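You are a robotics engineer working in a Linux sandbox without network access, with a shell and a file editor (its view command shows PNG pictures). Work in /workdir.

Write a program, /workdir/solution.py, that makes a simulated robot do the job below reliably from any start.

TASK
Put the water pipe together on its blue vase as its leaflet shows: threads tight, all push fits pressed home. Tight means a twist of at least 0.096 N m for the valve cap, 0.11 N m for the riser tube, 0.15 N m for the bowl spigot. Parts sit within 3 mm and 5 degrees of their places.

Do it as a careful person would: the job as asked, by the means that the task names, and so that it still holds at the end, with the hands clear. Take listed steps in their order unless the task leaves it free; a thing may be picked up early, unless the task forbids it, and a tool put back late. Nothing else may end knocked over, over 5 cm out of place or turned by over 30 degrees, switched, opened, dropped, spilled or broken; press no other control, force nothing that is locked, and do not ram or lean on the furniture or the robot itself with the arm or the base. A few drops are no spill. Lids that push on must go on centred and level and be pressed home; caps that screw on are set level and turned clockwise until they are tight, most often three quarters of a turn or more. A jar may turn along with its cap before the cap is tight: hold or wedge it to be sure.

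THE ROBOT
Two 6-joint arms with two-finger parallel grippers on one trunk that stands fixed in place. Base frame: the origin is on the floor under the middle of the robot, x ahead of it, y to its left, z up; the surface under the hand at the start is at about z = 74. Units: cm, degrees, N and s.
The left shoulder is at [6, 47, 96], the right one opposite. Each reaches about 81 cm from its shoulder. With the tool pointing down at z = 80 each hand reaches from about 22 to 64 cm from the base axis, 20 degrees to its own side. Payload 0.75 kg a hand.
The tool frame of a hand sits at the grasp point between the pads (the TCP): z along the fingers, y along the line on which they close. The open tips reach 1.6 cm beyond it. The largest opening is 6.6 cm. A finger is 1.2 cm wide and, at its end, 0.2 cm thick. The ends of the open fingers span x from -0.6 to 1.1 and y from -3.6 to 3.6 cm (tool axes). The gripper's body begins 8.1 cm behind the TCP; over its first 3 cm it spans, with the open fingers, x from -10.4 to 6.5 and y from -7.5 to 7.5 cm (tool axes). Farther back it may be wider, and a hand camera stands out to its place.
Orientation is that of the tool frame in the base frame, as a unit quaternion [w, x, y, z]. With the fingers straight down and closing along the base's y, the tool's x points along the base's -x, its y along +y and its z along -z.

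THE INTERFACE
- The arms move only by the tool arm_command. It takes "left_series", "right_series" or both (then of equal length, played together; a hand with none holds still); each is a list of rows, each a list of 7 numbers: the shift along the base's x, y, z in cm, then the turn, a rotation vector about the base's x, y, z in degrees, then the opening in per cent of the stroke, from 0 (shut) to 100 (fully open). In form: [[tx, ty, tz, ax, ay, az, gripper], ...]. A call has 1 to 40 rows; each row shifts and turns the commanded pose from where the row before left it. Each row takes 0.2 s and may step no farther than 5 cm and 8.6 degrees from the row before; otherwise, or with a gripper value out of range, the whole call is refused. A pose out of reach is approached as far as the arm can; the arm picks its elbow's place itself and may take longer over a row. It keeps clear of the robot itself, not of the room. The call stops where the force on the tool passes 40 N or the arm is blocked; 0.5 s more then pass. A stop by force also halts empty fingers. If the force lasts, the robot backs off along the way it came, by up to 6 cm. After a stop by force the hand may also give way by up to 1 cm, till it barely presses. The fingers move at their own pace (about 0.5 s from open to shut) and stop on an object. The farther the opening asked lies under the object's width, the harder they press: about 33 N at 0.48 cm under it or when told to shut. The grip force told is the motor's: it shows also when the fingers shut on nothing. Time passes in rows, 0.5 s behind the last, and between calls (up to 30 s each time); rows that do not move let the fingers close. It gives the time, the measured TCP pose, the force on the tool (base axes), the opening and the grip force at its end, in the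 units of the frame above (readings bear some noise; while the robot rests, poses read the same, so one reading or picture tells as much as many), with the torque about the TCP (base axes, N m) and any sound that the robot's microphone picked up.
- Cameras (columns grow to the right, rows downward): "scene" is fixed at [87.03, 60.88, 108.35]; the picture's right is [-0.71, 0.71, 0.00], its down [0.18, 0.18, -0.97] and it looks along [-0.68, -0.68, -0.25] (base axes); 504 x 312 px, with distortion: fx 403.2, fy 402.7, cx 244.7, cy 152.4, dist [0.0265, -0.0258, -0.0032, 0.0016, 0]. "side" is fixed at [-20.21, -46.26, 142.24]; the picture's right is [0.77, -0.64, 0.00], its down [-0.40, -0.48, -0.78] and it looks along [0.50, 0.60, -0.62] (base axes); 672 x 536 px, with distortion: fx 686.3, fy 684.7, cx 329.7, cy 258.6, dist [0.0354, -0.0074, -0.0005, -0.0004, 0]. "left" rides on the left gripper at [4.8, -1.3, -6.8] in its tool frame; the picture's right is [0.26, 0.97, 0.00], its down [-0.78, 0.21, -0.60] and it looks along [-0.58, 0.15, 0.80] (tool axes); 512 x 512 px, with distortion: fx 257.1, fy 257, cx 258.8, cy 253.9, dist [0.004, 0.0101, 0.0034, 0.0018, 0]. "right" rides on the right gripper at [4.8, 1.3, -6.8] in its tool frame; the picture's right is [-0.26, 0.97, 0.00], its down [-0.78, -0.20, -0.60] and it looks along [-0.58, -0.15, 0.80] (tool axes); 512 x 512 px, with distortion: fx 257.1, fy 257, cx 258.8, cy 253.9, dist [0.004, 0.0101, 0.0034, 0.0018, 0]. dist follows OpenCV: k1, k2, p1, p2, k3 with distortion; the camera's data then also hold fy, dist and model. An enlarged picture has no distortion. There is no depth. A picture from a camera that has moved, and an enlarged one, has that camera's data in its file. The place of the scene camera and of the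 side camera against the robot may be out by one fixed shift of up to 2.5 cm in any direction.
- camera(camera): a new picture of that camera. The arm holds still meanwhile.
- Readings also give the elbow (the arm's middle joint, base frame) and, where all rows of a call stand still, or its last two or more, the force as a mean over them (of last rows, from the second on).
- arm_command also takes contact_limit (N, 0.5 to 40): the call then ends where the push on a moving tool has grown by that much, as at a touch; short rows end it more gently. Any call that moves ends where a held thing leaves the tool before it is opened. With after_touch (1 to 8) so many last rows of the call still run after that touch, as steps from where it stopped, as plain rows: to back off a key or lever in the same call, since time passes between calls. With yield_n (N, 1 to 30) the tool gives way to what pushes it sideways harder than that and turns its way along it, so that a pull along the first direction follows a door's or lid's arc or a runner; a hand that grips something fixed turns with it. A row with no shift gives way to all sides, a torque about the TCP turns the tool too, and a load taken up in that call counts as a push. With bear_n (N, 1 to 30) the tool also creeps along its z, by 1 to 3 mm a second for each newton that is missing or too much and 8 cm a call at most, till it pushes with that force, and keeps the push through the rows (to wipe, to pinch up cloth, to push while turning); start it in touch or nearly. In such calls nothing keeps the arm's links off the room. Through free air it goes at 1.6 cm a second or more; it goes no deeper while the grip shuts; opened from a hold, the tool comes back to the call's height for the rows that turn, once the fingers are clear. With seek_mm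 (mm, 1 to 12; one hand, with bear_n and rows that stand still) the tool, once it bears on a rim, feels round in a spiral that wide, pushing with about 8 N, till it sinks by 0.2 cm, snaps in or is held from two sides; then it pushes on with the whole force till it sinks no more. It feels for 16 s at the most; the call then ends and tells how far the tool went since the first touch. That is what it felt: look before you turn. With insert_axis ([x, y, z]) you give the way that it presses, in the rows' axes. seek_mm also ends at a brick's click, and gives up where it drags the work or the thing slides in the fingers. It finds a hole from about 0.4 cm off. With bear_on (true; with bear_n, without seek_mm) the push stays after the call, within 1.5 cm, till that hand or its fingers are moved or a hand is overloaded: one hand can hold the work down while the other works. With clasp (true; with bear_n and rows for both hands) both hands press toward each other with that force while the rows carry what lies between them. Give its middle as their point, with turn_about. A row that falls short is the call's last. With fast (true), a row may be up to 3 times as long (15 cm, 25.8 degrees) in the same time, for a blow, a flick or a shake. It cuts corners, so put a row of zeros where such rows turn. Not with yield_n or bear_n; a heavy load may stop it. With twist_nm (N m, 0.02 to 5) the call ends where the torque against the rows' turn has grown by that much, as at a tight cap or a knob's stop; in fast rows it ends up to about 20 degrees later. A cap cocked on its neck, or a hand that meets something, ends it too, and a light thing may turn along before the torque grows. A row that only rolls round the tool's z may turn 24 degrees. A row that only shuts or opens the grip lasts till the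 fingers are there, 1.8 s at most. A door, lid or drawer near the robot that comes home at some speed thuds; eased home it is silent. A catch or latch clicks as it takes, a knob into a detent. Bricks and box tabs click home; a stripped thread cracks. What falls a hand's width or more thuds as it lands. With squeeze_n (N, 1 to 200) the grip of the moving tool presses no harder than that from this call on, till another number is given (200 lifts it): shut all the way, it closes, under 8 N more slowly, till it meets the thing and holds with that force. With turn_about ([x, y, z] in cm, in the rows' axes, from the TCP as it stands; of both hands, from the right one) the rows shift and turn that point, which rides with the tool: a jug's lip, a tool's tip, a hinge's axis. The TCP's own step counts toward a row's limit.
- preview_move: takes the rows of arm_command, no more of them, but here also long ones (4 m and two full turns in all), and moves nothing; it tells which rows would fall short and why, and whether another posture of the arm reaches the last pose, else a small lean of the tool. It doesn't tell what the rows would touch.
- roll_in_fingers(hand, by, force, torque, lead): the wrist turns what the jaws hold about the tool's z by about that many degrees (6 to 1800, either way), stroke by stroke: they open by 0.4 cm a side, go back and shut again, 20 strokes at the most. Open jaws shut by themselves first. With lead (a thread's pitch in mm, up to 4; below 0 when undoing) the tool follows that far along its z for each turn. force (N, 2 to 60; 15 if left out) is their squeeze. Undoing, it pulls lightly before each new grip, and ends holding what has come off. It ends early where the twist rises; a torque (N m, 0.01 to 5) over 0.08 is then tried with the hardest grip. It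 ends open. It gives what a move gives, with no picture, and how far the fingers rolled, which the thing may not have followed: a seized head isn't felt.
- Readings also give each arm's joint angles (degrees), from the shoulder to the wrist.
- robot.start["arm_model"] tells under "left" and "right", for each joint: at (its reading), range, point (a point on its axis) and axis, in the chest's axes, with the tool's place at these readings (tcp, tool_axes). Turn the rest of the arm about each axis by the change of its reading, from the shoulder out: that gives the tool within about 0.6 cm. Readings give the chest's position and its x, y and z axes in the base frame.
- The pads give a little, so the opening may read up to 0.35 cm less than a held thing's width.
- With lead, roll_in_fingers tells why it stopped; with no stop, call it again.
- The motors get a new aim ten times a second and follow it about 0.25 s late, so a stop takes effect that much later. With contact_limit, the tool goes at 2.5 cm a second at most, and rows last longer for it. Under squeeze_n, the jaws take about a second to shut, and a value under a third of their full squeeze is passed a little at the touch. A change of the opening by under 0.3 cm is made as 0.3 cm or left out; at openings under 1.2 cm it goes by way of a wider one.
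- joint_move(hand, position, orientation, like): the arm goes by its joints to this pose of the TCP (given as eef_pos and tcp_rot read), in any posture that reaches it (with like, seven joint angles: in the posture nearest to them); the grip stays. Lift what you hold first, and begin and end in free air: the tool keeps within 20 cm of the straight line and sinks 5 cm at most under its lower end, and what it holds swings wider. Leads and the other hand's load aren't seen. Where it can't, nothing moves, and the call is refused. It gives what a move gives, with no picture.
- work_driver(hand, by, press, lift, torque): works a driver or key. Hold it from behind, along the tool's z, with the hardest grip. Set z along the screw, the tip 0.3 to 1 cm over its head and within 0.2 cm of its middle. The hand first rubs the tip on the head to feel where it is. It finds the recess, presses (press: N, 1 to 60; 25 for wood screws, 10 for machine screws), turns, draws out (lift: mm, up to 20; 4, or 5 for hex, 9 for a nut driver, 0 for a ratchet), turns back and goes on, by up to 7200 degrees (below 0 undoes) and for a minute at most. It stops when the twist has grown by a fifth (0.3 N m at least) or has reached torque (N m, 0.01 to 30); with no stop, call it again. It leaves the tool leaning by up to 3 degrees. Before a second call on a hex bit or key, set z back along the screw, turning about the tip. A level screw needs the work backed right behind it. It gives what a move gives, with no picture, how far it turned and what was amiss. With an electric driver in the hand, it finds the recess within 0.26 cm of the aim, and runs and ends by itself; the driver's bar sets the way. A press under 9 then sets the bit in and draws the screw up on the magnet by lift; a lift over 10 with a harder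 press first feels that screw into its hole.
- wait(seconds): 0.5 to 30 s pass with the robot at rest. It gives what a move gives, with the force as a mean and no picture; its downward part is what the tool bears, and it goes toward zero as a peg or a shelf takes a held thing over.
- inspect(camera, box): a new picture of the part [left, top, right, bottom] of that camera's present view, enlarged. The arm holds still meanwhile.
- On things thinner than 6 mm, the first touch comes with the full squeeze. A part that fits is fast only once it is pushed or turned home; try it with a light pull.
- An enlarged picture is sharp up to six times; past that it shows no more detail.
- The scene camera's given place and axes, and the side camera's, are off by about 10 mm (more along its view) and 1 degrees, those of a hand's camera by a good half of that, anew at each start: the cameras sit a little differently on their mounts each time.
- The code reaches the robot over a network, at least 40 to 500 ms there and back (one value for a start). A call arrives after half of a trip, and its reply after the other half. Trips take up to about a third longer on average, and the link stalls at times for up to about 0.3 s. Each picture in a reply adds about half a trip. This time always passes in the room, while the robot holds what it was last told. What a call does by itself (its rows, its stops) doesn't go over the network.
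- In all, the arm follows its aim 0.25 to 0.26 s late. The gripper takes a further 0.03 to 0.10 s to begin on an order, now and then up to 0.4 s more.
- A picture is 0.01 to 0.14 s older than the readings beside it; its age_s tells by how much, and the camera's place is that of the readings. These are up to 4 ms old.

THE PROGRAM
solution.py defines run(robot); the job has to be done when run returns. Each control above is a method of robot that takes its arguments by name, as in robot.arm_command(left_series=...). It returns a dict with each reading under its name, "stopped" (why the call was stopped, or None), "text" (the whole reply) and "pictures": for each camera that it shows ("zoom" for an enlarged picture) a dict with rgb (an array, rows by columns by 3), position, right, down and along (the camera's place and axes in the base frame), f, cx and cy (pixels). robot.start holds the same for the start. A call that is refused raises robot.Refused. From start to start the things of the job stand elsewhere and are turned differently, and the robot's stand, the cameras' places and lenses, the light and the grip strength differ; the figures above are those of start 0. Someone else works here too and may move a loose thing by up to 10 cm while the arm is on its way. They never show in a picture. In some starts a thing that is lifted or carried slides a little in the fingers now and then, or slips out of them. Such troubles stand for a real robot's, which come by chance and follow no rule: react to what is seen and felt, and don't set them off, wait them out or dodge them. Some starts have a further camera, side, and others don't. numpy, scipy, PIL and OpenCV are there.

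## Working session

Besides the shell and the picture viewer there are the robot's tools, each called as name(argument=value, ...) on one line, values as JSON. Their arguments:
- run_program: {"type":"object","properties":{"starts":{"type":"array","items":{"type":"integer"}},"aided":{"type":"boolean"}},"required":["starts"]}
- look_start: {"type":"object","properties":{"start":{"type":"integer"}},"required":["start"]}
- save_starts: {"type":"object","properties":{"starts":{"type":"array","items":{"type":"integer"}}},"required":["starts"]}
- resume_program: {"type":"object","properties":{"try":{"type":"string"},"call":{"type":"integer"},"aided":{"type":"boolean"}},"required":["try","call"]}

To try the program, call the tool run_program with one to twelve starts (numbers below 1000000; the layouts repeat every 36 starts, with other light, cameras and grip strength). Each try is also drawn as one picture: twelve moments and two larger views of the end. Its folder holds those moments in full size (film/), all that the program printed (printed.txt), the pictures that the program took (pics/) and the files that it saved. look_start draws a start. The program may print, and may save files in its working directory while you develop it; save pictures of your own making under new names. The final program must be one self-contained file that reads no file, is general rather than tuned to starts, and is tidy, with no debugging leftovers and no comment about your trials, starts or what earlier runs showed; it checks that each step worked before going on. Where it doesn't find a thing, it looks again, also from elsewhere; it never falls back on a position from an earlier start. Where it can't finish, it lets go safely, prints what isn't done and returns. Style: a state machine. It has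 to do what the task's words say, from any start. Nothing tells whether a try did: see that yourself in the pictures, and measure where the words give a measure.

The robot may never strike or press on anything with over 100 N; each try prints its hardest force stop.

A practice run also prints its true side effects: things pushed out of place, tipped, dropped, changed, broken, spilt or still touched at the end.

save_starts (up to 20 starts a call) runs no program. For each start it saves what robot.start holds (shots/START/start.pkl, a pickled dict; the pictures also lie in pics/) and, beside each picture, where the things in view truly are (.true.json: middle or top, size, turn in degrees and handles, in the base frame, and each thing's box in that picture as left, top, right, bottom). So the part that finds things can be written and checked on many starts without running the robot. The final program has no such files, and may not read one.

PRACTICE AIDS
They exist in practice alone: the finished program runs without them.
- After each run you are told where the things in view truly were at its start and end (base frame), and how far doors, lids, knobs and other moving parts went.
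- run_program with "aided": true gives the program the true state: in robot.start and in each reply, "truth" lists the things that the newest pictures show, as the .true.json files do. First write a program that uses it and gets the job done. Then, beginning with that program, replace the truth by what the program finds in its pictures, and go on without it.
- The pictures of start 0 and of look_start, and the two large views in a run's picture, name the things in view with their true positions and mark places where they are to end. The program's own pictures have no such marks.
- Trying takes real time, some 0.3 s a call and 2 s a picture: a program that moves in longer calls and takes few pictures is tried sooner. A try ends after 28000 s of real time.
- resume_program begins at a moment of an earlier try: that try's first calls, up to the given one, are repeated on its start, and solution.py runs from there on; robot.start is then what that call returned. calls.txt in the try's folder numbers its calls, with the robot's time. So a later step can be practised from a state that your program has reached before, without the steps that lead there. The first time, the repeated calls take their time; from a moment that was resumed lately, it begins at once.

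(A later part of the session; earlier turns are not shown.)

run_program(starts=[158,161,164,165,166,173,176,179,159,162,168,183], aided=true)

```text
start 158: the program ran to its end; ended at 3280 s after 1564 calls; force stops 0; side effects: none; picture: runs/045_start158/film.png
truly, at the start (base frame, cm): water pipe vase middle [41.0, -2.2, 79.2], turned -91.0 degrees; valve ball middle [38.5, 15.5, 76.8], turned -90.0 degrees; brass collar middle [21.4, -4.7, 75.3], turned 87.0 degrees; green stem bead middle [24.5, -27.3, 75.5], turned 17.0 degrees; coal dish middle [44.4, -21.5, 74.8], turned -94.0 degrees; coal lid middle [54.7, -5.7, 75.6], turned -130.0 degrees; large white seal middle [32.3, -16.0, 75.2], turned -53.0 degrees; water pipe hub middle [50.9, 20.7, 76.6], turned 44.0 degrees; valve cap middle [33.0, 27.8, 75.0], turned -21.0 degrees; small black seal middle [56.2, 7.4, 74.9], turned 79.0 degrees; hose spigot middle [30.3, -4.7, 74.9], turned -175.0 degrees; riser tube middle [41.2, 29.0, 75.0], turned 81.0 degrees; bowl spigot middle [51.4, 7.2, 75.4], turned 55.0 degrees; orange bowl seal middle [24.6, -18.2, 75.0], turned -38.0 degrees; clay pipe head middle [32.6, -25.0, 76.6], turned -38.0 degrees; oak cap rail middle [40.5, 34.9, 75.3], turned 0.0 degrees
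truly, at the end (base frame, cm): water pipe vase middle [38.0, -10.1, 79.2], turned 164.0 degrees; valve ball middle [39.3, -14.0, 88.2], turned 165.0 degrees; brass collar middle [38.0, -10.2, 90.5], turned -21.0 degrees; green stem bead middle [37.9, -10.1, 93.3], turned -75.0 degrees; coal dish middle [38.0, -10.2, 95.6], turned -180.0 degrees; coal lid middle [37.9, -10.2, 103.4], turned -156.0 degrees; large white seal middle [38.0, -10.1, 84.2], turned -162.0 degrees; water pipe hub middle [38.0, -10.1, 83.0], turned 109.0 degrees; valve cap middle [39.3, -14.0, 88.6], turned -174.0 degrees; small black seal middle [36.6, -6.3, 88.9], turned 96.0 degrees; hose spigot middle [36.6, -6.3, 90.6], turned -74.0 degrees; riser tube middle [38.0, -10.1, 91.8], turned 46.0 degrees; bowl spigot middle [38.0, -10.1, 96.5], turned -27.0 degrees; orange bowl seal middle [38.0, -10.1, 97.4], turned -118.0 degrees; clay pipe head middle [38.0, -10.2, 99.8], turned 23.0 degrees; dome stud middle [27.9, 41.6, 76.8], turned -90.0 degrees

start 161: the program ran to its end; ended at 2621 s after 1342 calls; force stops 1, the hardest at 40 N; side effects: none; picture: runs/045_start161/film.png
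truly, at the start (base frame, cm): water pipe vase middle [45.7, -2.1, 79.2], turned -95.0 degrees; valve ball middle [43.5, 15.5, 76.8], turned -90.0 degrees; brass collar middle [34.0, -8.0, 75.3], turned 43.0 degrees; green stem bead middle [26.5, -14.7, 75.5], turned -100.0 degrees; coal dish middle [52.4, -18.5, 74.8], turned -4.0 degrees; coal lid middle [30.5, -22.9, 75.6], turned 180.0 degrees; large white seal middle [38.4, 29.0, 75.2], turned 176.0 degrees; water pipe hub middle [57.1, 15.9, 76.6], turned 179.0 degrees; valve cap middle [61.2, -1.4, 75.0], turned 83.0 degrees; small black seal middle [26.7, 6.3, 74.9], turned 98.0 degrees; hose spigot middle [60.6, 5.2, 74.9], turned 108.0 degrees; riser tube middle [36.6, 21.6, 75.0], turned -82.0 degrees; bowl spigot middle [37.9, -14.8, 75.4], turned -86.0 degrees; orange bowl seal middle [47.3, -31.5, 75.0], turned 128.0 degrees; clay pipe head middle [39.5, -24.5, 76.6], turned -43.0 degrees; oak cap rail middle [45.5, 34.9, 75.3], turned 0.0 degrees
truly, at the end (base frame, cm): water pipe vase middle [32.9, 12.7, 79.2], turned -144.0 degrees; valve ball middle [34.2, 16.6, 88.2], turned -68.0 degrees; brass collar middle [32.8, 12.7, 90.5], turned -29.0 degrees; green stem bead middle [32.8, 12.7, 93.3], turned -69.0 degrees; coal dish middle [32.9, 12.6, 95.6], turned 161.0 degrees; coal lid middle [33.0, 12.6, 103.4], turned 97.0 degrees; large white seal middle [32.9, 12.7, 84.2], turned 73.0 degrees; water pipe hub middle [32.9, 12.7, 83.0], turned -109.0 degrees; valve cap middle [34.2, 16.5, 88.6], turned 99.0 degrees; small black seal middle [31.5, 8.8, 88.9], turned 84.0 degrees; hose spigot middle [31.5, 8.8, 90.6], turned 26.0 degrees; riser tube middle [32.9, 12.7, 91.8], turned 174.0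 degrees; bowl spigot middle [32.9, 12.7, 96.5], turned 4.0 degrees; orange bowl seal middle [32.9, 12.7, 97.4], turned -72.0 degrees; clay pipe head middle [32.9, 12.7, 99.8], turned -5.0 degrees; dome stud middle [28.1, 41.6, 76.8], turned -90.0 degrees

start 164: the program ran to its end; ended at 2771 s after 1402 calls; force stops 0; side effects: none; picture: runs/045_start164/film.png
truly, at the start (base frame, cm): water pipe vase middle [49.7, -6.1, 79.2], turned -11.0 degrees; valve ball middle [43.5, 10.5, 76.8], turned -90.0 degrees; brass collar middle [31.7, 1.9, 75.3], turned -73.0 degrees; green stem bead middle [38.4, -6.0, 75.5], turned 3.0 degrees; coal dish middle [58.1, -21.5, 74.8], turned -86.0 degrees; coal lid middle [32.7, -27.6, 75.6], turned -144.0 degrees; large white seal middle [55.8, 23.7, 75.2], turned 9.0 degrees; water pipe hub middle [56.5, 12.9, 76.6], turned 49.0 degrees; valve cap middle [34.9, 17.1, 75.0], turned -69.0 degrees; small black seal middle [30.9, 11.6, 74.9], turned 101.0 degrees; hose spigot middle [37.3, 23.4, 74.9], turned -110.0 degrees; riser tube middle [28.5, 19.5, 75.0], turned 21.0 degrees; bowl spigot middle [49.2, 16.8, 75.2], turned -88.0 degrees; orange bowl seal middle [35.6, -12.2, 75.0], turned 23.0 degrees; clay pipe head middle [41.3, -33.5, 76.6], turned 2.0 degrees; dome stud middle [32.9, 36.6, 76.8], turned -90.0 degrees
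truly, at the end (base frame, cm): water pipe vase middle [44.0, -13.4, 79.2], turned -117.0 degrees; valve ball middle [45.5, -17.2, 88.2], turned 131.0 degrees; brass collar middle [44.0, -13.5, 90.5], turned -66.0 degrees; green stem bead middle [44.0, -13.4, 93.3], turned 124.0 degrees; coal dish middle [44.0, -13.5, 95.6], turned -94.0 degrees; coal lid middle [43.8, -13.5, 103.4], turned -75.0 degrees; large white seal middle [44.0, -13.4, 84.1], turned -88.0 degrees; water pipe hub middle [44.0, -13.4, 83.0], turned 112.0 degrees; valve cap middle [45.5, -17.2, 88.6], turned -66.0 degrees; small black seal middle [42.4, -9.6, 88.9], turned 99.0 degrees; hose spigot middle [42.4, -9.6, 90.6], turned 114.0 degrees; riser tube middle [44.0, -13.4, 91.8], turned 46.0 degrees; bowl spigot middle [44.0, -13.4, 96.5], turned 40.0 degrees; orange bowl seal middle [44.0, -13.4, 97.4], turned 166.0 degrees; clay pipe head middle [43.9, -13.5, 99.9], turned -13.0 degrees; dome stud middle [28.1, 44.2, 76.8], turned -90.0 degrees

start 165: the program ran to its end; ended at 2564 s after 1305 calls; force stops 1, the hardest at 40 N; side effects: none; picture: runs/045_start165/film.png
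truly, at the start (base frame, cm): water pipe vase middle [46.0, -12.5, 79.2], turned -92.0 degrees; valve ball middle [43.5, 5.5, 76.8], turned -90.0 degrees; brass collar middle [36.6, 1.0, 75.3], turned 157.0 degrees; green stem bead middle [26.0, -20.1, 75.5], turned 101.0 degrees; coal dish middle [56.1, -29.5, 74.8], turned -19.0 degrees; coal lid middle [35.2, -24.8, 75.6], turned 5.0 degrees; large white seal middle [34.3, -5.6, 75.2], turned -1.0 degrees; water pipe hub middle [57.6, 9.6, 76.6], turned -162.0 degrees; valve cap middle [30.0, 1.4, 75.0], turned 6.0 degrees; small black seal middle [28.7, 16.7, 74.9], turned -98.0 degrees; hose spigot middle [51.2, -2.6, 74.9], turned 15.0 degrees; riser tube middle [26.5, 6.8, 75.0], turned -136.0 degrees; bowl spigot middle [56.2, -15.9, 75.4], turned -137.0 degrees; orange bowl seal middle [35.8, -42.6, 75.0], turned 135.0 degrees; clay pipe head middle [33.8, -35.1, 76.6], turned -83.0 degrees; dome stud middle [28.1, 31.6, 76.8], turned -90.0 degrees
truly, at the end (base frame, cm): water pipe vase middle [42.2, -13.4, 79.2], turned -35.0 degrees; valve ball middle [44.4, -16.8, 88.2], turned -33.0 degrees; brass collar middle [42.1, -13.4, 90.5], turned -82.0 degrees; green stem bead middle [42.2, -13.4, 93.3], turned 95.0 degrees; coal dish middle [42.1, -13.4, 95.6], turned -24.0 degrees; coal lid middle [42.2, -13.4, 103.4], turned -64.0 degrees; large white seal middle [42.2, -13.4, 84.2], turned 90.0 degrees; water pipe hub middle [42.2, -13.4, 83.0], turned 123.0 degrees; valve cap middle [44.4, -16.9, 88.6], turned -96.0 degrees; small black seal middle [40.0, -10.0, 88.9], turned -62.0 degrees; hose spigot middle [40.0, -10.0, 90.6], turned -61.0 degrees; riser tube middle [42.2, -13.4, 91.8],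 turned 17.0 degrees; bowl spigot middle [42.2, -13.4, 96.5], turned 158.0 degrees; orange bowl seal middle [42.2, -13.4, 97.4], turned -44.0 degrees; clay pipe head middle [42.2, -13.4, 99.9], turned -112.0 degrees; dome stud middle [28.1, 43.0, 76.8], turned -90.0 degrees

start 166: the program ran to its end; ended at 2801 s after 1494 calls; force stops 0; side effects: none; picture: runs/045_start166/film.png
truly, at the start (base frame, cm): water pipe vase middle [50.5, 7.3, 79.2], turned -97.0 degrees; valve ball middle [43.5, 25.5, 76.8], turned -90.0 degrees; brass collar middle [33.5, 24.2, 75.3], turned -143.0 degrees; green stem bead middle [35.9, 9.9, 75.5], turned 53.0 degrees; coal dish middle [58.5, -14.0, 74.8], turned 163.0 degrees; coal lid middle [40.3, -6.8, 75.6], turned -9.0 degrees; large white seal middle [30.5, -7.8, 75.2], turned 90.0 degrees; water pipe hub middle [33.4, 36.1, 76.6], turned -108.0 degrees; valve cap middle [63.2, 15.1, 75.0], turned -137.0 degrees; small black seal middle [55.5, 31.9, 74.9], turned 21.0 degrees; hose spigot middle [29.7, -16.4, 74.9], turned 117.0 degrees; riser tube middle [34.5, 17.4, 75.0], turned -140.0 degrees; bowl spigot middle [25.5, -1.8, 75.4], turned 96.0 degrees; orange bowl seal middle [35.0, 2.2, 75.0], turned -36.0 degrees; clay pipe head middle [41.4, -15.4, 76.6], turned 32.0 degrees; oak cap rail middle [45.5, 44.9, 75.3], turned 0.0 degrees
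truly, at the end (base frame, cm): water pipe vase middle [39.4, -11.8, 79.2], turned 110.0 degrees; valve ball middle [40.7, -15.8, 88.2], turned -143.0 degrees; brass collar middle [39.4, -11.9, 90.5], turned -165.0 degrees; green stem bead middle [39.4, -11.8, 93.3], turned 51.0 degrees; coal dish middle [39.4, -11.9, 95.6], turned 162.0 degrees; coal lid middle [39.4, -12.0, 103.4], turned -124.0 degrees; large white seal middle [39.4, -11.8, 84.1], turned -55.0 degrees; water pipe hub middle [39.4, -11.8, 83.0], turned 108.0 degrees; valve cap middle [40.7, -15.7, 88.6], turned 128.0 degrees; small black seal middle [38.1, -7.9, 88.9], turned 32.0 degrees; hose spigot middle [38.1, -7.9, 90.6], turned 44.0 degrees; riser tube middle [39.4, -11.8, 91.8], turned 79.0 degrees; bowl spigot middle [39.4, -11.8, 96.5], turned -5.0 degrees; orange bowl seal middle [39.4, -11.8, 97.4], turned 17.0 degrees; clay pipe head middle [39.4, -11.9, 99.8], turned 74.0 degrees; dome stud middle [28.1, 51.6, 76.8], turned -90.0 degrees

start 173: the program ran to its end; ended at 2989 s after 1402 calls; force stops 0; side effects: none; picture: runs/045_start173/film.png
truly, at the start (base frame, cm): water pipe vase middle [55.9, 1.8, 79.2], turned -89.0 degrees; valve ball middle [53.5, 20.5, 76.8], turned -90.0 degrees; brass collar middle [44.1, 18.3, 75.3], turned -44.0 degrees; green stem bead middle [42.3, -15.0, 75.5], turned -5.0 degrees; coal dish middle [67.6, -16.0, 74.8], turned 179.0 degrees; coal lid middle [52.5, -11.6, 75.6], turned 9.0 degrees; large white seal middle [35.5, 13.6, 75.2], turned -151.0 degrees; water pipe hub middle [72.7, 20.2, 76.6], turned -85.0 degrees; valve cap middle [36.7, 23.8, 75.0], turned -93.0 degrees; small black seal middle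 [41.0, 28.7, 74.9], turned -147.0 degrees; hose spigot middle [37.8, 34.0, 74.9], turned -15.0 degrees; riser tube middle [66.0, 18.9, 78.2], turned 38.0 degrees; bowl spigot middle [49.5, 11.5, 75.7], turned -9.0 degrees; orange bowl seal middle [38.4, -4.5, 75.0], turned 5.0 degrees; clay pipe head middle [49.7, -23.2, 76.6], turned -109.0 degrees; dome stud middle [38.1, 46.6, 76.8], turned -90.0 degrees
truly, at the end (base frame, cm): water pipe vase middle [40.0, 16.3, 79.2], turned -77.0 degrees; valve ball middle [41.2, 20.2, 88.2], turned -150.0 degrees; brass collar middle [40.0, 16.2, 90.5], turned -39.0 degrees; green stem bead middle [39.9, 16.3, 93.3], turned -4.0 degrees; coal dish middle [39.9, 16.2, 95.6], turned -125.0 degrees; coal lid middle [40.0, 16.3, 103.4], turned 34.0 degrees; large white seal middle [40.0, 16.3, 84.2], turned 179.0 degrees; water pipe hub middle [40.0, 16.3, 83.0], turned -107.0 degrees; valve cap middle [41.2, 20.2, 88.6], turned 54.0 degrees; small black seal middle [38.7, 12.4, 88.9], turned -30.0 degrees; hose spigot middle [38.7, 12.4, 90.6], turned 131.0 degrees; riser tube middle [40.0, 16.3, 91.8], turned 11.0 degrees; bowl spigot middle [40.0, 16.3, 96.5], turned 88.0 degrees; orange bowl seal middle [40.0, 16.3, 97.4], turned 36.0 degrees; clay pipe head middle [40.0, 16.3, 99.8], turned -53.0 degrees; dome stud middle [38.1, 46.6, 76.8], turned -90.0 degrees

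start 176: the program ran to its end; ended at 2417 s after 1184 calls; force stops 0; side effects: none; picture: runs/045_start176/film.png
truly, at the start (base frame, cm): water pipe vase middle [47.4, 3.0, 79.2], turned -46.0 degrees; valve ball middle [38.5, 20.5, 76.8], turned -90.0 degrees; brass collar middle [23.4, -17.1, 75.3], turned -71.0 degrees; green stem bead middle [29.6, -10.4, 75.5], turned 77.0 degrees; coal dish middle [51.0, -14.4, 74.8], turned 167.0 degrees; coal lid middle [30.9, -19.8, 75.6], turned 79.0 degrees; large white seal middle [32.5, -2.9, 75.2], turned -34.0 degrees; water pipe hub middle [46.5, 20.5, 80.3], turned -90.0 degrees; valve cap middle [38.5, 35.3, 75.0], turned -174.0 degrees; small black seal middle [30.4, 9.3, 74.9], turned -153.0 degrees; hose spigot middle [26.8, 26.3, 74.9], turned -9.0 degrees; riser tube middle [30.0, 20.0, 75.0], turned -75.0 degrees; bowl spigot middle [55.3, 17.7, 75.4], turned 59.0 degrees; orange bowl seal middle [23.4, 15.4, 75.0], turned 78.0 degrees; clay pipe head middle [39.7, -23.7, 76.6], turned 89.0 degrees; oak cap rail middle [40.5, 39.9, 75.3], turned 0.0 degrees
truly, at the end (base frame, cm): water pipe vase middle [37.4, -12.2, 79.2], turned 177.0 degrees; valve ball middle [38.4, -16.1, 88.2], turned 150.0 degrees; brass collar middle [37.3, -12.2, 90.5], turned -156.0 degrees; green stem bead middle [37.3, -12.2, 93.3], turned 159.0 degrees; coal dish middle [37.3, -12.2, 95.6], turned 149.0 degrees; coal lid middle [37.3, -12.1, 103.4], turned -4.0 degrees; large white seal middle [37.4, -12.2, 84.2], turned -121.0 degrees; water pipe hub middle [37.4, -12.2, 83.0], turned 105.0 degrees; valve cap middle [38.4, -16.2, 88.6], turned 66.0 degrees; small black seal middle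 [36.3, -8.2, 88.9], turned -163.0 degrees; hose spigot middle [36.3, -8.2, 90.6], turned 105.0 degrees; riser tube middle [37.4, -12.2, 91.8], turned 122.0 degrees; bowl spigot middle [37.4, -12.2, 96.5], turned -76.0 degrees; orange bowl seal middle [37.4, -12.2, 97.4], turned 15.0 degrees; clay pipe head middle [37.4, -12.2, 99.8], turned 59.0 degrees; dome stud middle [23.1, 46.6, 76.8], turned -90.0 degrees

start 179: the program ran to its end; ended at 2838 s after 1280 calls; force stops 0; side effects: none; picture: runs/045_start179/film.png
truly, at the start (base frame, cm): water pipe vase middle [51.9, -4.7, 79.2], turned -18.0 degrees; valve ball middle [43.5, 15.5, 76.8], turned -90.0 degrees; brass collar middle [25.6, 0.2, 75.3], turned -137.0 degrees; green stem bead middle [35.5, 9.6, 75.5], turned -172.0 degrees; coal dish middle [60.5, -23.7, 74.8], turned 157.0 degrees; coal lid middle [38.9, -20.5, 75.6], turned -163.0 degrees; large white seal middle [60.3, 7.6, 75.2], turned -90.0 degrees; water pipe hub middle [54.8, 19.8, 76.6], turned 68.0 degrees; valve cap middle [53.9, 6.5, 75.0], turned -131.0 degrees; small black seal middle [32.8, 25.3, 74.9], turned 129.0 degrees; hose spigot middle [42.4, 27.2, 74.9], turned 4.0 degrees; riser tube middle [37.1, -6.1, 75.0], turned 145.0 degrees; bowl spigot middle [32.9, 17.5, 75.4], turned 6.0 degrees; orange bowl seal middle [28.2, 9.9, 75.0], turned 12.0 degrees; clay pipe head middle [28.5, -10.1, 76.6], turned 105.0 degrees; dome stud middle [32.9, 41.6, 76.8], turned -90.0 degrees
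truly, at the end (base frame, cm): water pipe vase middle [42.3, -13.5, 79.2], turned 40.0 degrees; valve ball middle [44.4, -17.1, 88.2], turned -14.0 degrees; brass collar middle [42.4, -13.5, 90.5], turned -83.0 degrees; green stem bead middle [42.3, -13.6, 93.3], turned -161.0 degrees; coal dish middle [42.3, -13.6, 95.6], turned 163.0 degrees; coal lid middle [42.4, -13.5, 103.4], turned 127.0 degrees; large white seal middle [42.3, -13.5, 84.1], turned -140.0 degrees; water pipe hub middle [42.3, -13.5, 83.0], turned 120.0 degrees; valve cap middle [44.4, -17.0, 88.6], turned -175.0 degrees; small black seal middle [40.3, -10.0, 88.9], turned 17.0 degrees; hose spigot middle [40.3, -10.0, 90.6], turned 149.0 degrees; riser tube middle [42.3, -13.5, 91.8], turned -74.0 degrees; bowl spigot middle [42.3, -13.5, 96.5], turned -40.0 degrees; orange bowl seal middle [42.3, -13.5, 97.4], turned -29.0 degrees; clay pipe head middle [42.3, -13.5, 99.8], turned 105.0 degrees; dome stud middle [28.1, 41.6, 76.8], turned -90.0 degrees

start 159: the program ran to its end; ended at 2466 s after 1248 calls; force stops 0; side effects: none; picture: runs/045_start159/film.png
truly, at the start (base frame, cm): water pipe vase middle [55.0, -1.6, 79.2], turned 77.0 degrees; valve ball middle [43.5, 15.5, 76.8], turned -90.0 degrees; brass collar middle [35.0, -8.9, 75.3], turned 122.0 degrees; green stem bead middle [42.0, -6.4, 75.5], turned -142.0 degrees; coal dish middle [55.5, -23.1, 74.8], turned -68.0 degrees; coal lid middle [39.7, -17.2, 75.6], turned -125.0 degrees; large white seal middle [38.8, 1.6, 75.2], turned 180.0 degrees; water pipe hub middle [58.2, 13.1, 76.6], turned -1.0 degrees; valve cap middle [24.9, 6.3, 75.0], turned 102.0 degrees; small black seal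 middle [28.7, -4.4, 74.9], turned -111.0 degrees; hose spigot middle [38.2, 11.9, 74.9], turned -13.0 degrees; riser tube middle [32.1, 25.0, 75.0], turned -110.0 degrees; bowl spigot middle [28.3, 16.5, 75.4], turned -153.0 degrees; orange bowl seal middle [29.4, -17.2, 75.0], turned 110.0 degrees; clay pipe head middle [42.0, -27.6, 76.6], turned 154.0 degrees; oak cap rail middle [45.5, 34.9, 75.3], turned 0.0 degrees
truly, at the end (base frame, cm): water pipe vase middle [41.8, -16.0, 79.2], turned -152.0 degrees; valve ball middle [44.0, -19.5, 88.2], turned -81.0 degrees; brass collar middle [41.7, -16.0, 90.5], turned -83.0 degrees; green stem bead middle [41.8, -16.0, 93.3], turned -9.0 degrees; coal dish middle [41.8, -16.0, 95.6], turned -100.0 degrees; coal lid middle [41.7, -16.0, 103.4], turned -63.0 degrees; large white seal middle [41.8, -16.0, 84.2], turned -73.0 degrees; water pipe hub middle [41.8, -16.0, 83.0], turned 123.0 degrees; valve cap middle [44.0, -19.4, 88.6], turned 14.0 degrees; small black seal middle [39.6, -12.5, 88.9], turned -163.0 degrees; hose spigot middle [39.6, -12.5, 90.6], turned 122.0 degrees; riser tube middle [41.8, -16.0, 91.8], turned 66.0 degrees; bowl spigot middle [41.8, -16.0, 96.5], turned 143.0 degrees; orange bowl seal middle [41.8, -16.0, 97.4], turned 137.0 degrees; clay pipe head middle [41.8, -16.0, 99.8], turned 1.0 degrees; dome stud middle [28.1, 41.6, 76.8], turned -90.0 degrees

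start 162: the program ran to its end; ended at 2836 s after 1368 calls; force stops 1, the hardest at 40 N; side effects: none; picture: runs/045_start162/film.png
truly, at the start (base frame, cm): water pipe vase middle [51.2, -6.4, 79.2], turned 80.0 degrees; valve ball middle [43.5, 15.5, 76.8], turned -90.0 degrees; brass collar middle [30.1, 16.9, 75.3], turned 146.0 degrees; green stem bead middle [39.1, 1.3, 75.5], turned -40.0 degrees; coal dish middle [56.3, -21.9, 74.8], turned -11.0 degrees; coal lid middle [38.4, -14.0, 75.6], turned -54.0 degrees; large white seal middle [40.4, -22.6, 75.2], turned 168.0 degrees; water pipe hub middle [51.5, 26.5, 76.6], turned 68.0 degrees; valve cap middle [61.7, -8.5, 75.0], turned 132.0 degrees; small black seal middle [40.6, 27.5, 74.9], turned -112.0 degrees; hose spigot middle [50.3, 5.8, 74.9], turned -82.0 degrees; riser tube middle [25.6, 4.1, 75.0], turned -87.0 degrees; bowl spigot middle [38.6, -6.4, 75.4], turned -120.0 degrees; orange bowl seal middle [30.0, -25.5, 75.0], turned 31.0 degrees; clay pipe head middle [28.9, -8.6, 76.6], turned 154.0 degrees; dome stud middle [28.1, 41.6, 76.8], turned -90.0 degrees
truly, at the end (base frame, cm): water pipe vase middle [32.5, 15.6, 79.2], turned 55.0 degrees; valve ball middle [34.3, 19.3, 88.2], turned -117.0 degrees; brass collar middle [32.4, 15.6, 90.5], turned 140.0 degrees; green stem bead middle [32.5, 15.6, 93.3], turned -129.0 degrees; coal dish middle [32.5, 15.6, 95.6], turned 78.0 degrees; coal lid middle [32.5, 15.6, 103.4], turned -47.0 degrees; large white seal middle [32.5, 15.6, 84.1], turned 174.0 degrees; water pipe hub middle [32.5, 15.6, 83.0], turned -117.0 degrees; valve cap middle [34.4, 19.3, 88.6], turned -172.0 degrees; small black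 seal middle [30.6, 12.0, 88.9], turned -161.0 degrees; hose spigot middle [30.6, 12.0, 90.6], turned -34.0 degrees; riser tube middle [32.5, 15.6, 91.8], turned 144.0 degrees; bowl spigot middle [32.5, 15.6, 96.5], turned -170.0 degrees; orange bowl seal middle [32.5, 15.6, 97.4], turned -91.0 degrees; clay pipe head middle [32.5, 15.6, 99.8], turned 167.0 degrees; dome stud middle [28.1, 41.6, 76.8], turned -90.0 degrees

start 168: the program ran to its end; ended at 2773 s after 1234 calls; force stops 0; side effects: bp rail2 tipped; bp rail2 was pushed out of place; picture: runs/045_start168/film.png
truly, at the start (base frame, cm): water pipe vase middle [40.7, -13.9, 79.2], turned -116.0 degrees; valve ball middle [43.5, 5.5, 76.8], turned -90.0 degrees; brass collar middle [57.6, -12.8, 75.3], turned 119.0 degrees; green stem bead middle [26.2, -15.9, 75.5], turned 20.0 degrees; coal dish middle [55.3, -32.8, 74.8], turned -102.0 degrees; coal lid middle [28.0, -36.1, 75.6], turned 98.0 degrees; large white seal middle [60.7, -4.6, 75.2], turned 115.0 degrees; water pipe hub middle [36.0, 12.8, 76.6], turned -174.0 degrees; valve cap middle [57.8, 6.4, 75.0], turned 33.0 degrees; small black seal middle [58.2, 11.1, 74.9], turned -90.0 degrees; hose spigot middle [26.8, 15.0, 74.9], turned 81.0 degrees; riser tube middle [27.9, 1.0, 75.0], turned -91.0 degrees; bowl spigot middle [27.9, 24.6, 75.4], turned 119.0 degrees; orange bowl seal middle [39.2, -27.2, 75.0], turned -153.0 degrees; clay pipe head middle [57.1, -20.5, 76.6], turned -9.0 degrees; dome stud middle [32.9, 31.6, 76.8], turned -90.0 degrees
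truly, at the end (base frame, cm): water pipe vase middle [40.0, -13.8, 79.2], turned -61.0 degrees; valve ball middle [41.8, -17.5, 88.2], turned -95.0 degrees; brass collar middle [40.0, -13.8, 90.5], turned 154.0 degrees; green stem bead middle [40.0, -13.8, 93.3], turned -146.0 degrees; coal dish middle [40.0, -13.8, 95.6], turned 71.0 degrees; coal lid middle [40.1, -13.8, 103.4], turned 36.0 degrees; large white seal middle [40.0, -13.8, 84.1], turned 161.0 degrees; water pipe hub middle [40.0, -13.8, 83.0], turned 116.0 degrees; valve cap middle [41.8, -17.5, 88.6], turned 72.0 degrees; small black seal middle [38.2, -10.2, 88.9], turned -92.0 degrees; hose spigot middle [38.2, -10.2, 90.6], turned 133.0 degrees; riser tube middle [40.0, -13.8, 91.8], turned 37.0 degrees; bowl spigot middle [40.0, -13.8, 96.5], turned -40.0 degrees; orange bowl seal middle [40.0, -13.8, 97.4], turned -145.0 degrees; clay pipe head middle [40.0, -13.8, 99.8], turned 17.0 degrees; dome stud middle [28.1, 43.0, 76.8], turned -90.0 degrees

start 183: the program ran to its end; ended at 2684 s after 1294 calls; force stops 0; side effects: none; picture: runs/045_start183/film.png
truly, at the start (base frame, cm): water pipe vase middle [49.0, -22.2, 79.2], turned -85.0 degrees; valve ball middle [48.5, 0.5, 76.8], turned -90.0 degrees; brass collar middle [33.7, -32.4, 75.3], turned 166.0 degrees; green stem bead middle [66.3, -18.2, 75.5], turned 12.0 degrees; coal dish middle [61.1, -38.5, 74.8], turned -59.0 degrees; coal lid middle [35.6, -24.5, 75.6], turned -172.0 degrees; large white seal middle [41.8, -2.1, 75.2], turned -93.0 degrees; water pipe hub middle [35.7, 11.6, 76.6], turned -138.0 degrees; valve cap middle [59.7, -20.6, 75.0], turned 174.0 degrees; small black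 seal middle [31.6, -4.7, 74.9], turned 83.0 degrees; hose spigot middle [42.9, -10.9, 74.9], turned 71.0 degrees; riser tube middle [65.1, -2.6, 75.0], turned 95.0 degrees; bowl spigot middle [58.4, 7.9, 75.4], turned 144.0 degrees; orange bowl seal middle [35.4, -41.6, 75.0], turned -179.0 degrees; clay pipe head middle [46.3, -36.0, 76.6], turned 164.0 degrees; dome stud middle [33.1, 26.6, 76.8], turned -90.0 degrees
truly, at the end (base frame, cm): water pipe vase middle [48.2, -22.4, 79.2], turned 176.0 degrees; valve ball middle [50.2, -26.1, 88.2], turned -106.0 degrees; brass collar middle [48.2, -22.4, 90.5], turned -49.0 degrees; green stem bead middle [48.2, -22.4, 93.3], turned 120.0 degrees; coal dish middle [48.3, -22.5, 95.6], turned 26.0 degrees; coal lid middle [48.2, -22.4, 103.4], turned -107.0 degrees; large white seal middle [48.3, -22.4, 84.1], turned 175.0 degrees; water pipe hub middle [48.3, -22.4, 83.0], turned 118.0 degrees; valve cap middle [50.2, -26.0, 88.6], turned 163.0 degrees; small black seal middle [46.3, -18.8, 88.9], turned -46.0 degrees; hose spigot middle [46.3, -18.8, 90.6], turned -154.0 degrees; riser tube middle [48.3, -22.4, 91.8], turned 36.0 degrees; bowl spigot middle [48.3, -22.4, 96.5], turned 28.0 degrees; orange bowl seal middle [48.3, -22.4, 97.4], turned 73.0 degrees; clay pipe head middle [48.3, -22.4, 99.8], turned 175.0 degrees; dome stud middle [33.1, 34.2, 76.8], turned -90.0 degrees
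```

```bash
cd /workdir/dev; W=110 ./ov 045 | grep -v "valve cap 0\|riser 0\|bowl spigot 0\|is put together"; grep -h "STOP" ../runs/045_start*/log.txt | cut -c1-220
```

```text
== 158: 1562 STATE finish  3264s cpu 566 278M
287 In 'choose': the white seal was not found.
== 159: 1246 STATE finish  2451s cpu 437 284M
== 161: 1340 STATE finish  2606s cpu 618 272M
== 162: 1366 STATE finish  2820s cpu 523 283M
419 In 'press': the black seal was not seen where it should be.
== 164: 1399 STATE finish  2754s cpu 512 283M
352 In 'take': the black seal was not seen where it should be.
== 165: 1303 STATE finish  2550s cpu 468 282M
168 In 'take': the hose spigot was not seen where it should be.
== 166: 1492 STATE finish  2787s cpu 488 285M
277 In 'take': the head was not seen where it should be.
== 168: 1231 STATE finish  2754s cpu 391 287M
314 In 'take': the left hand met something on its way.
783 In 'take': the collar was not seen where it should be.
798 In 'take': the right arm was stopped: stopped in row 4 (right hand): the arm was blocked (forearm on somet
== 173: 1400 STATE finish  2973s cpu 603 285M
447 In 'press': the black seal was not seen where it should be.
== 176: 1182 STATE finish  2400s cpu 454 285M
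306 In 'take': the valve cap was not seen where it should be.
== 179: 1278 STATE finish  2821s cpu 449 305M
389 In 'take': the valve cap was not seen where it should be.
== 183: 1292 STATE finish  2667s cpu 468 275M
516 In 'take': the riser was not seen where it should be.
857 In 'fit': the bead slipped out of the right hand.
880 In 'take': the bead slipped out of the right hand.
```

View /workdir/runs/045_start168/film.png

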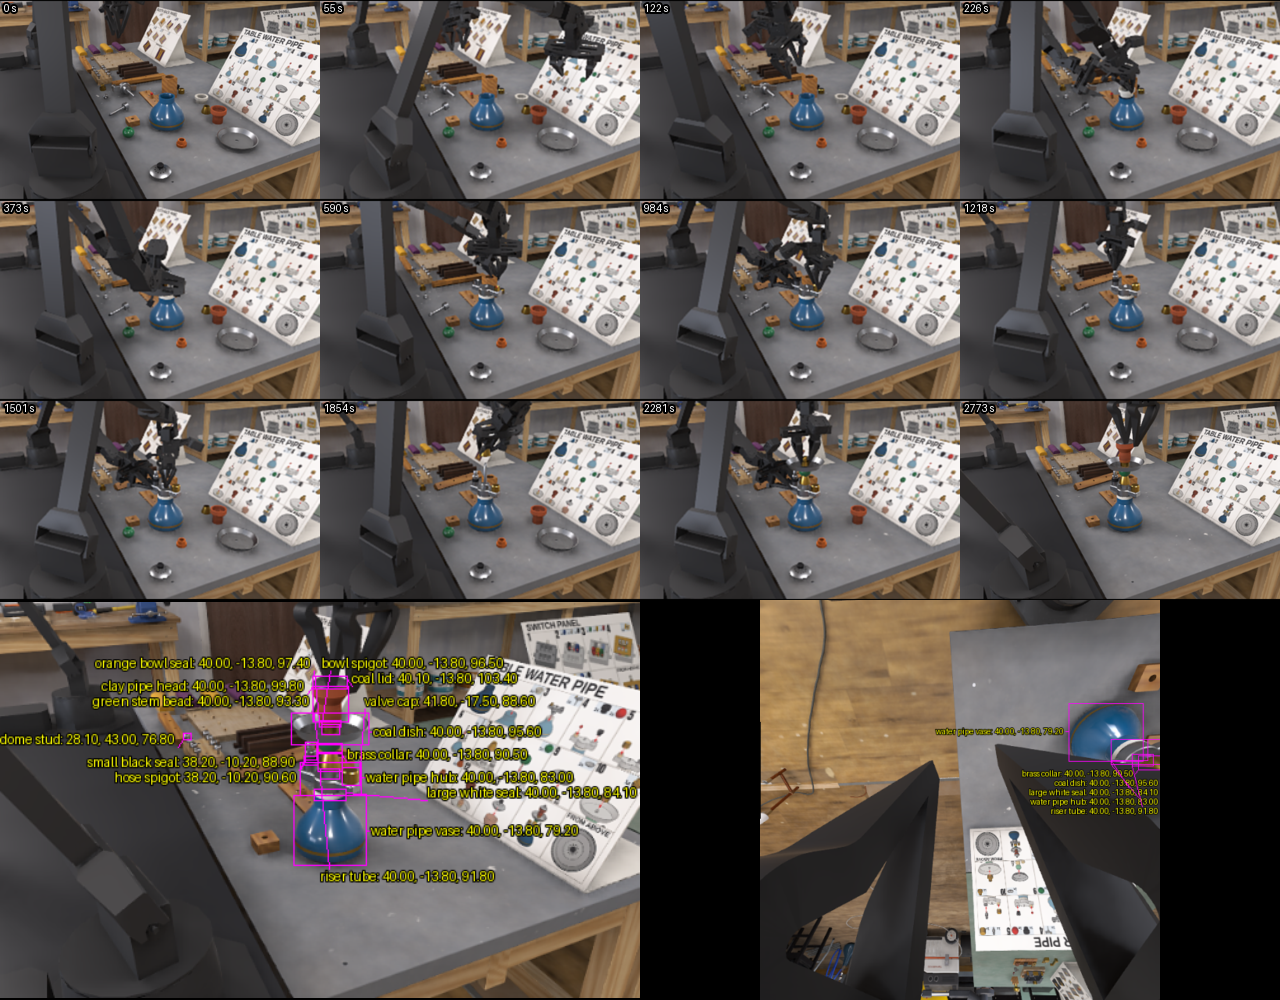

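```bash
cd /workdir/dev; W=170 ./rg 045_start168 304 330 | cut -c1-170; echo ...; W=260 ./rg 045_start168 790 803 | cut -c1-260; ls ../runs/045_start168/film
```

```text
304 CONFIRM black seal False 0.13 0.51 0
305 l 33 [33.88 -4.74 92.23] F [-0.1 0.1 2.6] w 6.57 0.1 
306 pipe vas50 whi73 hub47 [40.3 -15.04] 114 [40.8 -13.6 83.0] 116.0 t0
306 l black seal ok 0.64 0.79 0 [38.63 -11.3 88.92] t0.4 loc [4.08 0.03 11.15] TRUE [39.0 -9.9 88.9] t0
307 pipe whi78 hub48 [40.28 -14.98] 114 [40.8 -13.6 83.0] 116.0 t0
307 l black seal ok 0.79 0.8 1 [38.63 -11.26 88.91] t0.1 loc [4.05 0.01 11.13] TRUE [39.0 -9.9 88.9] t0
307 CONFIRM black seal True 0.02 0.45 0
307 STATE choose valve cap 727s cpu 155 272M
307 ERRAND left valve cap 25.04 fit [0. 1.4] tilts 47.92 48.18
307 STATE take valve cap 727s cpu 157 272M
308 l 40 [56.68 10.53 78.74] F [-9.3 4.3 2.6] w 3.48 0.1 
309 l 13 [56.68 10.56 78.74] F [-7.8 3.9 2.8] w 3.48 0.0 
310 l valve cap ok 0.83 1.0 1 [58.02 4.42 75.04] t0.1 TRUE [57.8 6.4 75.0] t0
311 l 8 [56.54 8.26 76.92] F [-5.8 3. 2.9] w 3.48 0.1 miss [-1.8 -2.7 2.5]
312 l valve cap ok 0.8 1.0 0 [58. 4.42 75.05] t0.1 TRUE [57.8 6.4 75.0] t0
313 l 5 [56.98 6.85 76.5] F [-6.9 2.2 8.5] w 3.48 0.0 miss [1.4 -5.3 9.1]
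314 l 6 [56.98 6.82 76.37] F [6.1 -6.6 14.9] w 3.48 0.1 miss [1.4 -5.2 7.8]
314 PRINT In 'take': the left hand met something on its way.
314 STATE recover valve cap 754s cpu 158 272M
315 l 1 [57.17 7.1 76.29] F [5.5 -4.5 13.9] w 4.26 0.1 
316 l 9 [56.71 11.26 77.2] F [9.8 -4. -4.] w 4.28 0.1 miss [-1.4 11.7 -18.8]
316 STATE choose valve cap 759s cpu 158 272M
316 ERRAND left valve cap 28.9 fit [0. 1.4] tilts 48.1 48.19
316 STATE take valve cap 759s cpu 160 272M
317 l 16 [56.2 11.15 76.97] F [-9.4 3.4 6.2] w 3.48 0.1 
318 l valve cap ok 0.83 1.0 0 [58. 4.43 75.06] t0.2 TRUE [57.8 6.4 75.0] t0
319 l 7 [57.38 9.34 76.34] F [0.8 -0.6 1.6] w 3.48 0.1 miss [5.5 7.3 -3.3]
320 l 6 [56.59 8.36 76.61] F [8.2 -3.8 -5.4] w 3.48 0.3 miss [-2.8 -2.2 -0.6]
321 l valve cap ok 0.8 1.0 0 [57.98 4.45 75.06] t0.1 TRUE [57.8 6.4 75.0] t0
322 l 7 [56.96 7.68 75.71] F [-10.4 4.8 3.5] w 3.48 0.0 miss [0.4 2.5 1.1]
323 l 4 [56.82 7.02 75.16] F [-10. 5.1 3.4] w 3.48 0.0 miss [-1. 0.2 -0.4]
324 l 1 [56.84 7.04 75.13] F [-10.2 5.2 3.4] w 2.51 33.6 
325 l 7 [57.16 6.88 79.57] F [11.9 -6. -5.2] w 2.51 33.1 miss [2.4 -1.6 -0.1]
326 l valve cap ok 0.82 1.0 0 [58.1 4.28 79.55] t1.1 loc [-0.71 -0.02 2.07] TRUE [57.9 6.2 79.5] t1
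326 STATE carry valve cap 778s cpu 160 272M
326 ERRAND left valve cap 10.06 fit [-0.02 1.33] tilts 47.83 48.31
326 STATE fit valve cap 778s cpu 161 272M
327 r 27 [27.26 -41.59 110.38] F [2.5 0.9 1.5] w 3.74 0.0 
328 l 40 [48.36 -10.03 91.45] F [-8.6 13. -2.] w 2.51 33.2 
329 l 21 [42. -16.8 93.16] F [1. -3.1 0.9] w 2.51 32.4 
330 pipe vas77 hub57 [40.22 -14.91] 114 [40.8 -13.6 83.0] 116.0 t0
330 l valve cap ok 0.72 1.0 0 [42.14 -18.75 92.55] t1.1 loc [-0.71 -0.03 2.08] TRUE [42.9 -17.4 92.6] t1
...
791 FOUND r collar 0.65 weak 0.61 [60.71 -6.44 75.37] t0.2 TRUE [61.0 -4.3 75.3] t0
791 ERRAND right collar 19.07 fit [-0.05 0.78] tilts 35.47 35.86
791 STATE take collar 1793s cpu 299 274M
792 r 40 [59.49 -8.68 82.06] F [0.5 0.6 1.3] w 5.07 0.2 
793 r 17 [58.09 -7.01 79.7] F [-2.2 -1.2 2.4] w 5.07 0.1 
794 r collar ok 0.62 1.0 2 [60.66 -6.34 75.25] t0.4 TRUE [61.0 -4.3 75.3] t0
795 r 8 [59.59 -5.58 79.42] F [-6.9 -5.2 6.] w 5.07 0.1 {'the right forearm leant on something up to 11 N': ''} miss [3. 6. 18.8]
796 r 6 [59.85 -5.51 79.51] F [-7. -6.6 9.5] w 5.07 0.0 {'the right forearm leant on something up to 21 N': ''} miss [5.6 6.6 19.8]
797 r 7 [59.59 -5.58 79.16] F [-6.6 -5.3 13.8] w 5.07 0.1 {'the right forearm leant on something up to 30 N': ''} miss [2.9 5.9 16.1]
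798 r 5 [59.84 -5.53 79.39] F [2.6 0.9 0.8] w 5.07 0.1 STOP 4: the arm was blocked (forearm on something outside) {'the right forearm leant on something up to 42 N': '' 'hardest press of base trunk or arm so far': '42 N'}
798 PRINT In 'take': the right arm was stopped: STOP 4: the arm was blocked (forearm on something outside).
798 STATE recover collar 1820s cpu 300 274M
799 r 1 [59.77 -5.51 79.37] F [1.3 0.8 -0.8] w 5.87 0.2 {'hardest press of base trunk or arm so far': '42 N'}
800 r 6 [59.09 -6.01 81.32] F [8.5 6.5 -3.6] w 5.87 0.0 {'hardest press of base trunk or arm so far': '42 N'} miss [1.4 0.7 6.2]
800 STATE choose collar 1824s cpu 300 274M
800 ERRAND right collar 24.61 fit [-0.01 0.8] tilts 42.09 41.95
800 STATE take collar 1824s cpu 300 274M
801 r 40 [59.46 -8.23 80.61] F [-3.2 -2.3 2.2] w 4.46 0.1 {'hardest press of base trunk or arm so far': '42 N'}
802 r collar ok 0.84 1.0 2 [60.75 -6.35 75.28] t0.2 TRUE [61.0 -4.3 75.3] t0
803 r 8 [60.99 -6.82 78.46] F [-9.2 -5.2 2.5] w 4.46 0.0 {'hardest press of base trunk or arm so far': '42 N'} miss [3.4 -0.1 2.7]
00_0s.png
01_55s.png
02_122s.png
03_226s.png
04_373s.png
05_590s.png
06_984s.png
07_1218s.png
08_1501s.png
09_1854s.png
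10_2281s.png
11_2773s.png
```

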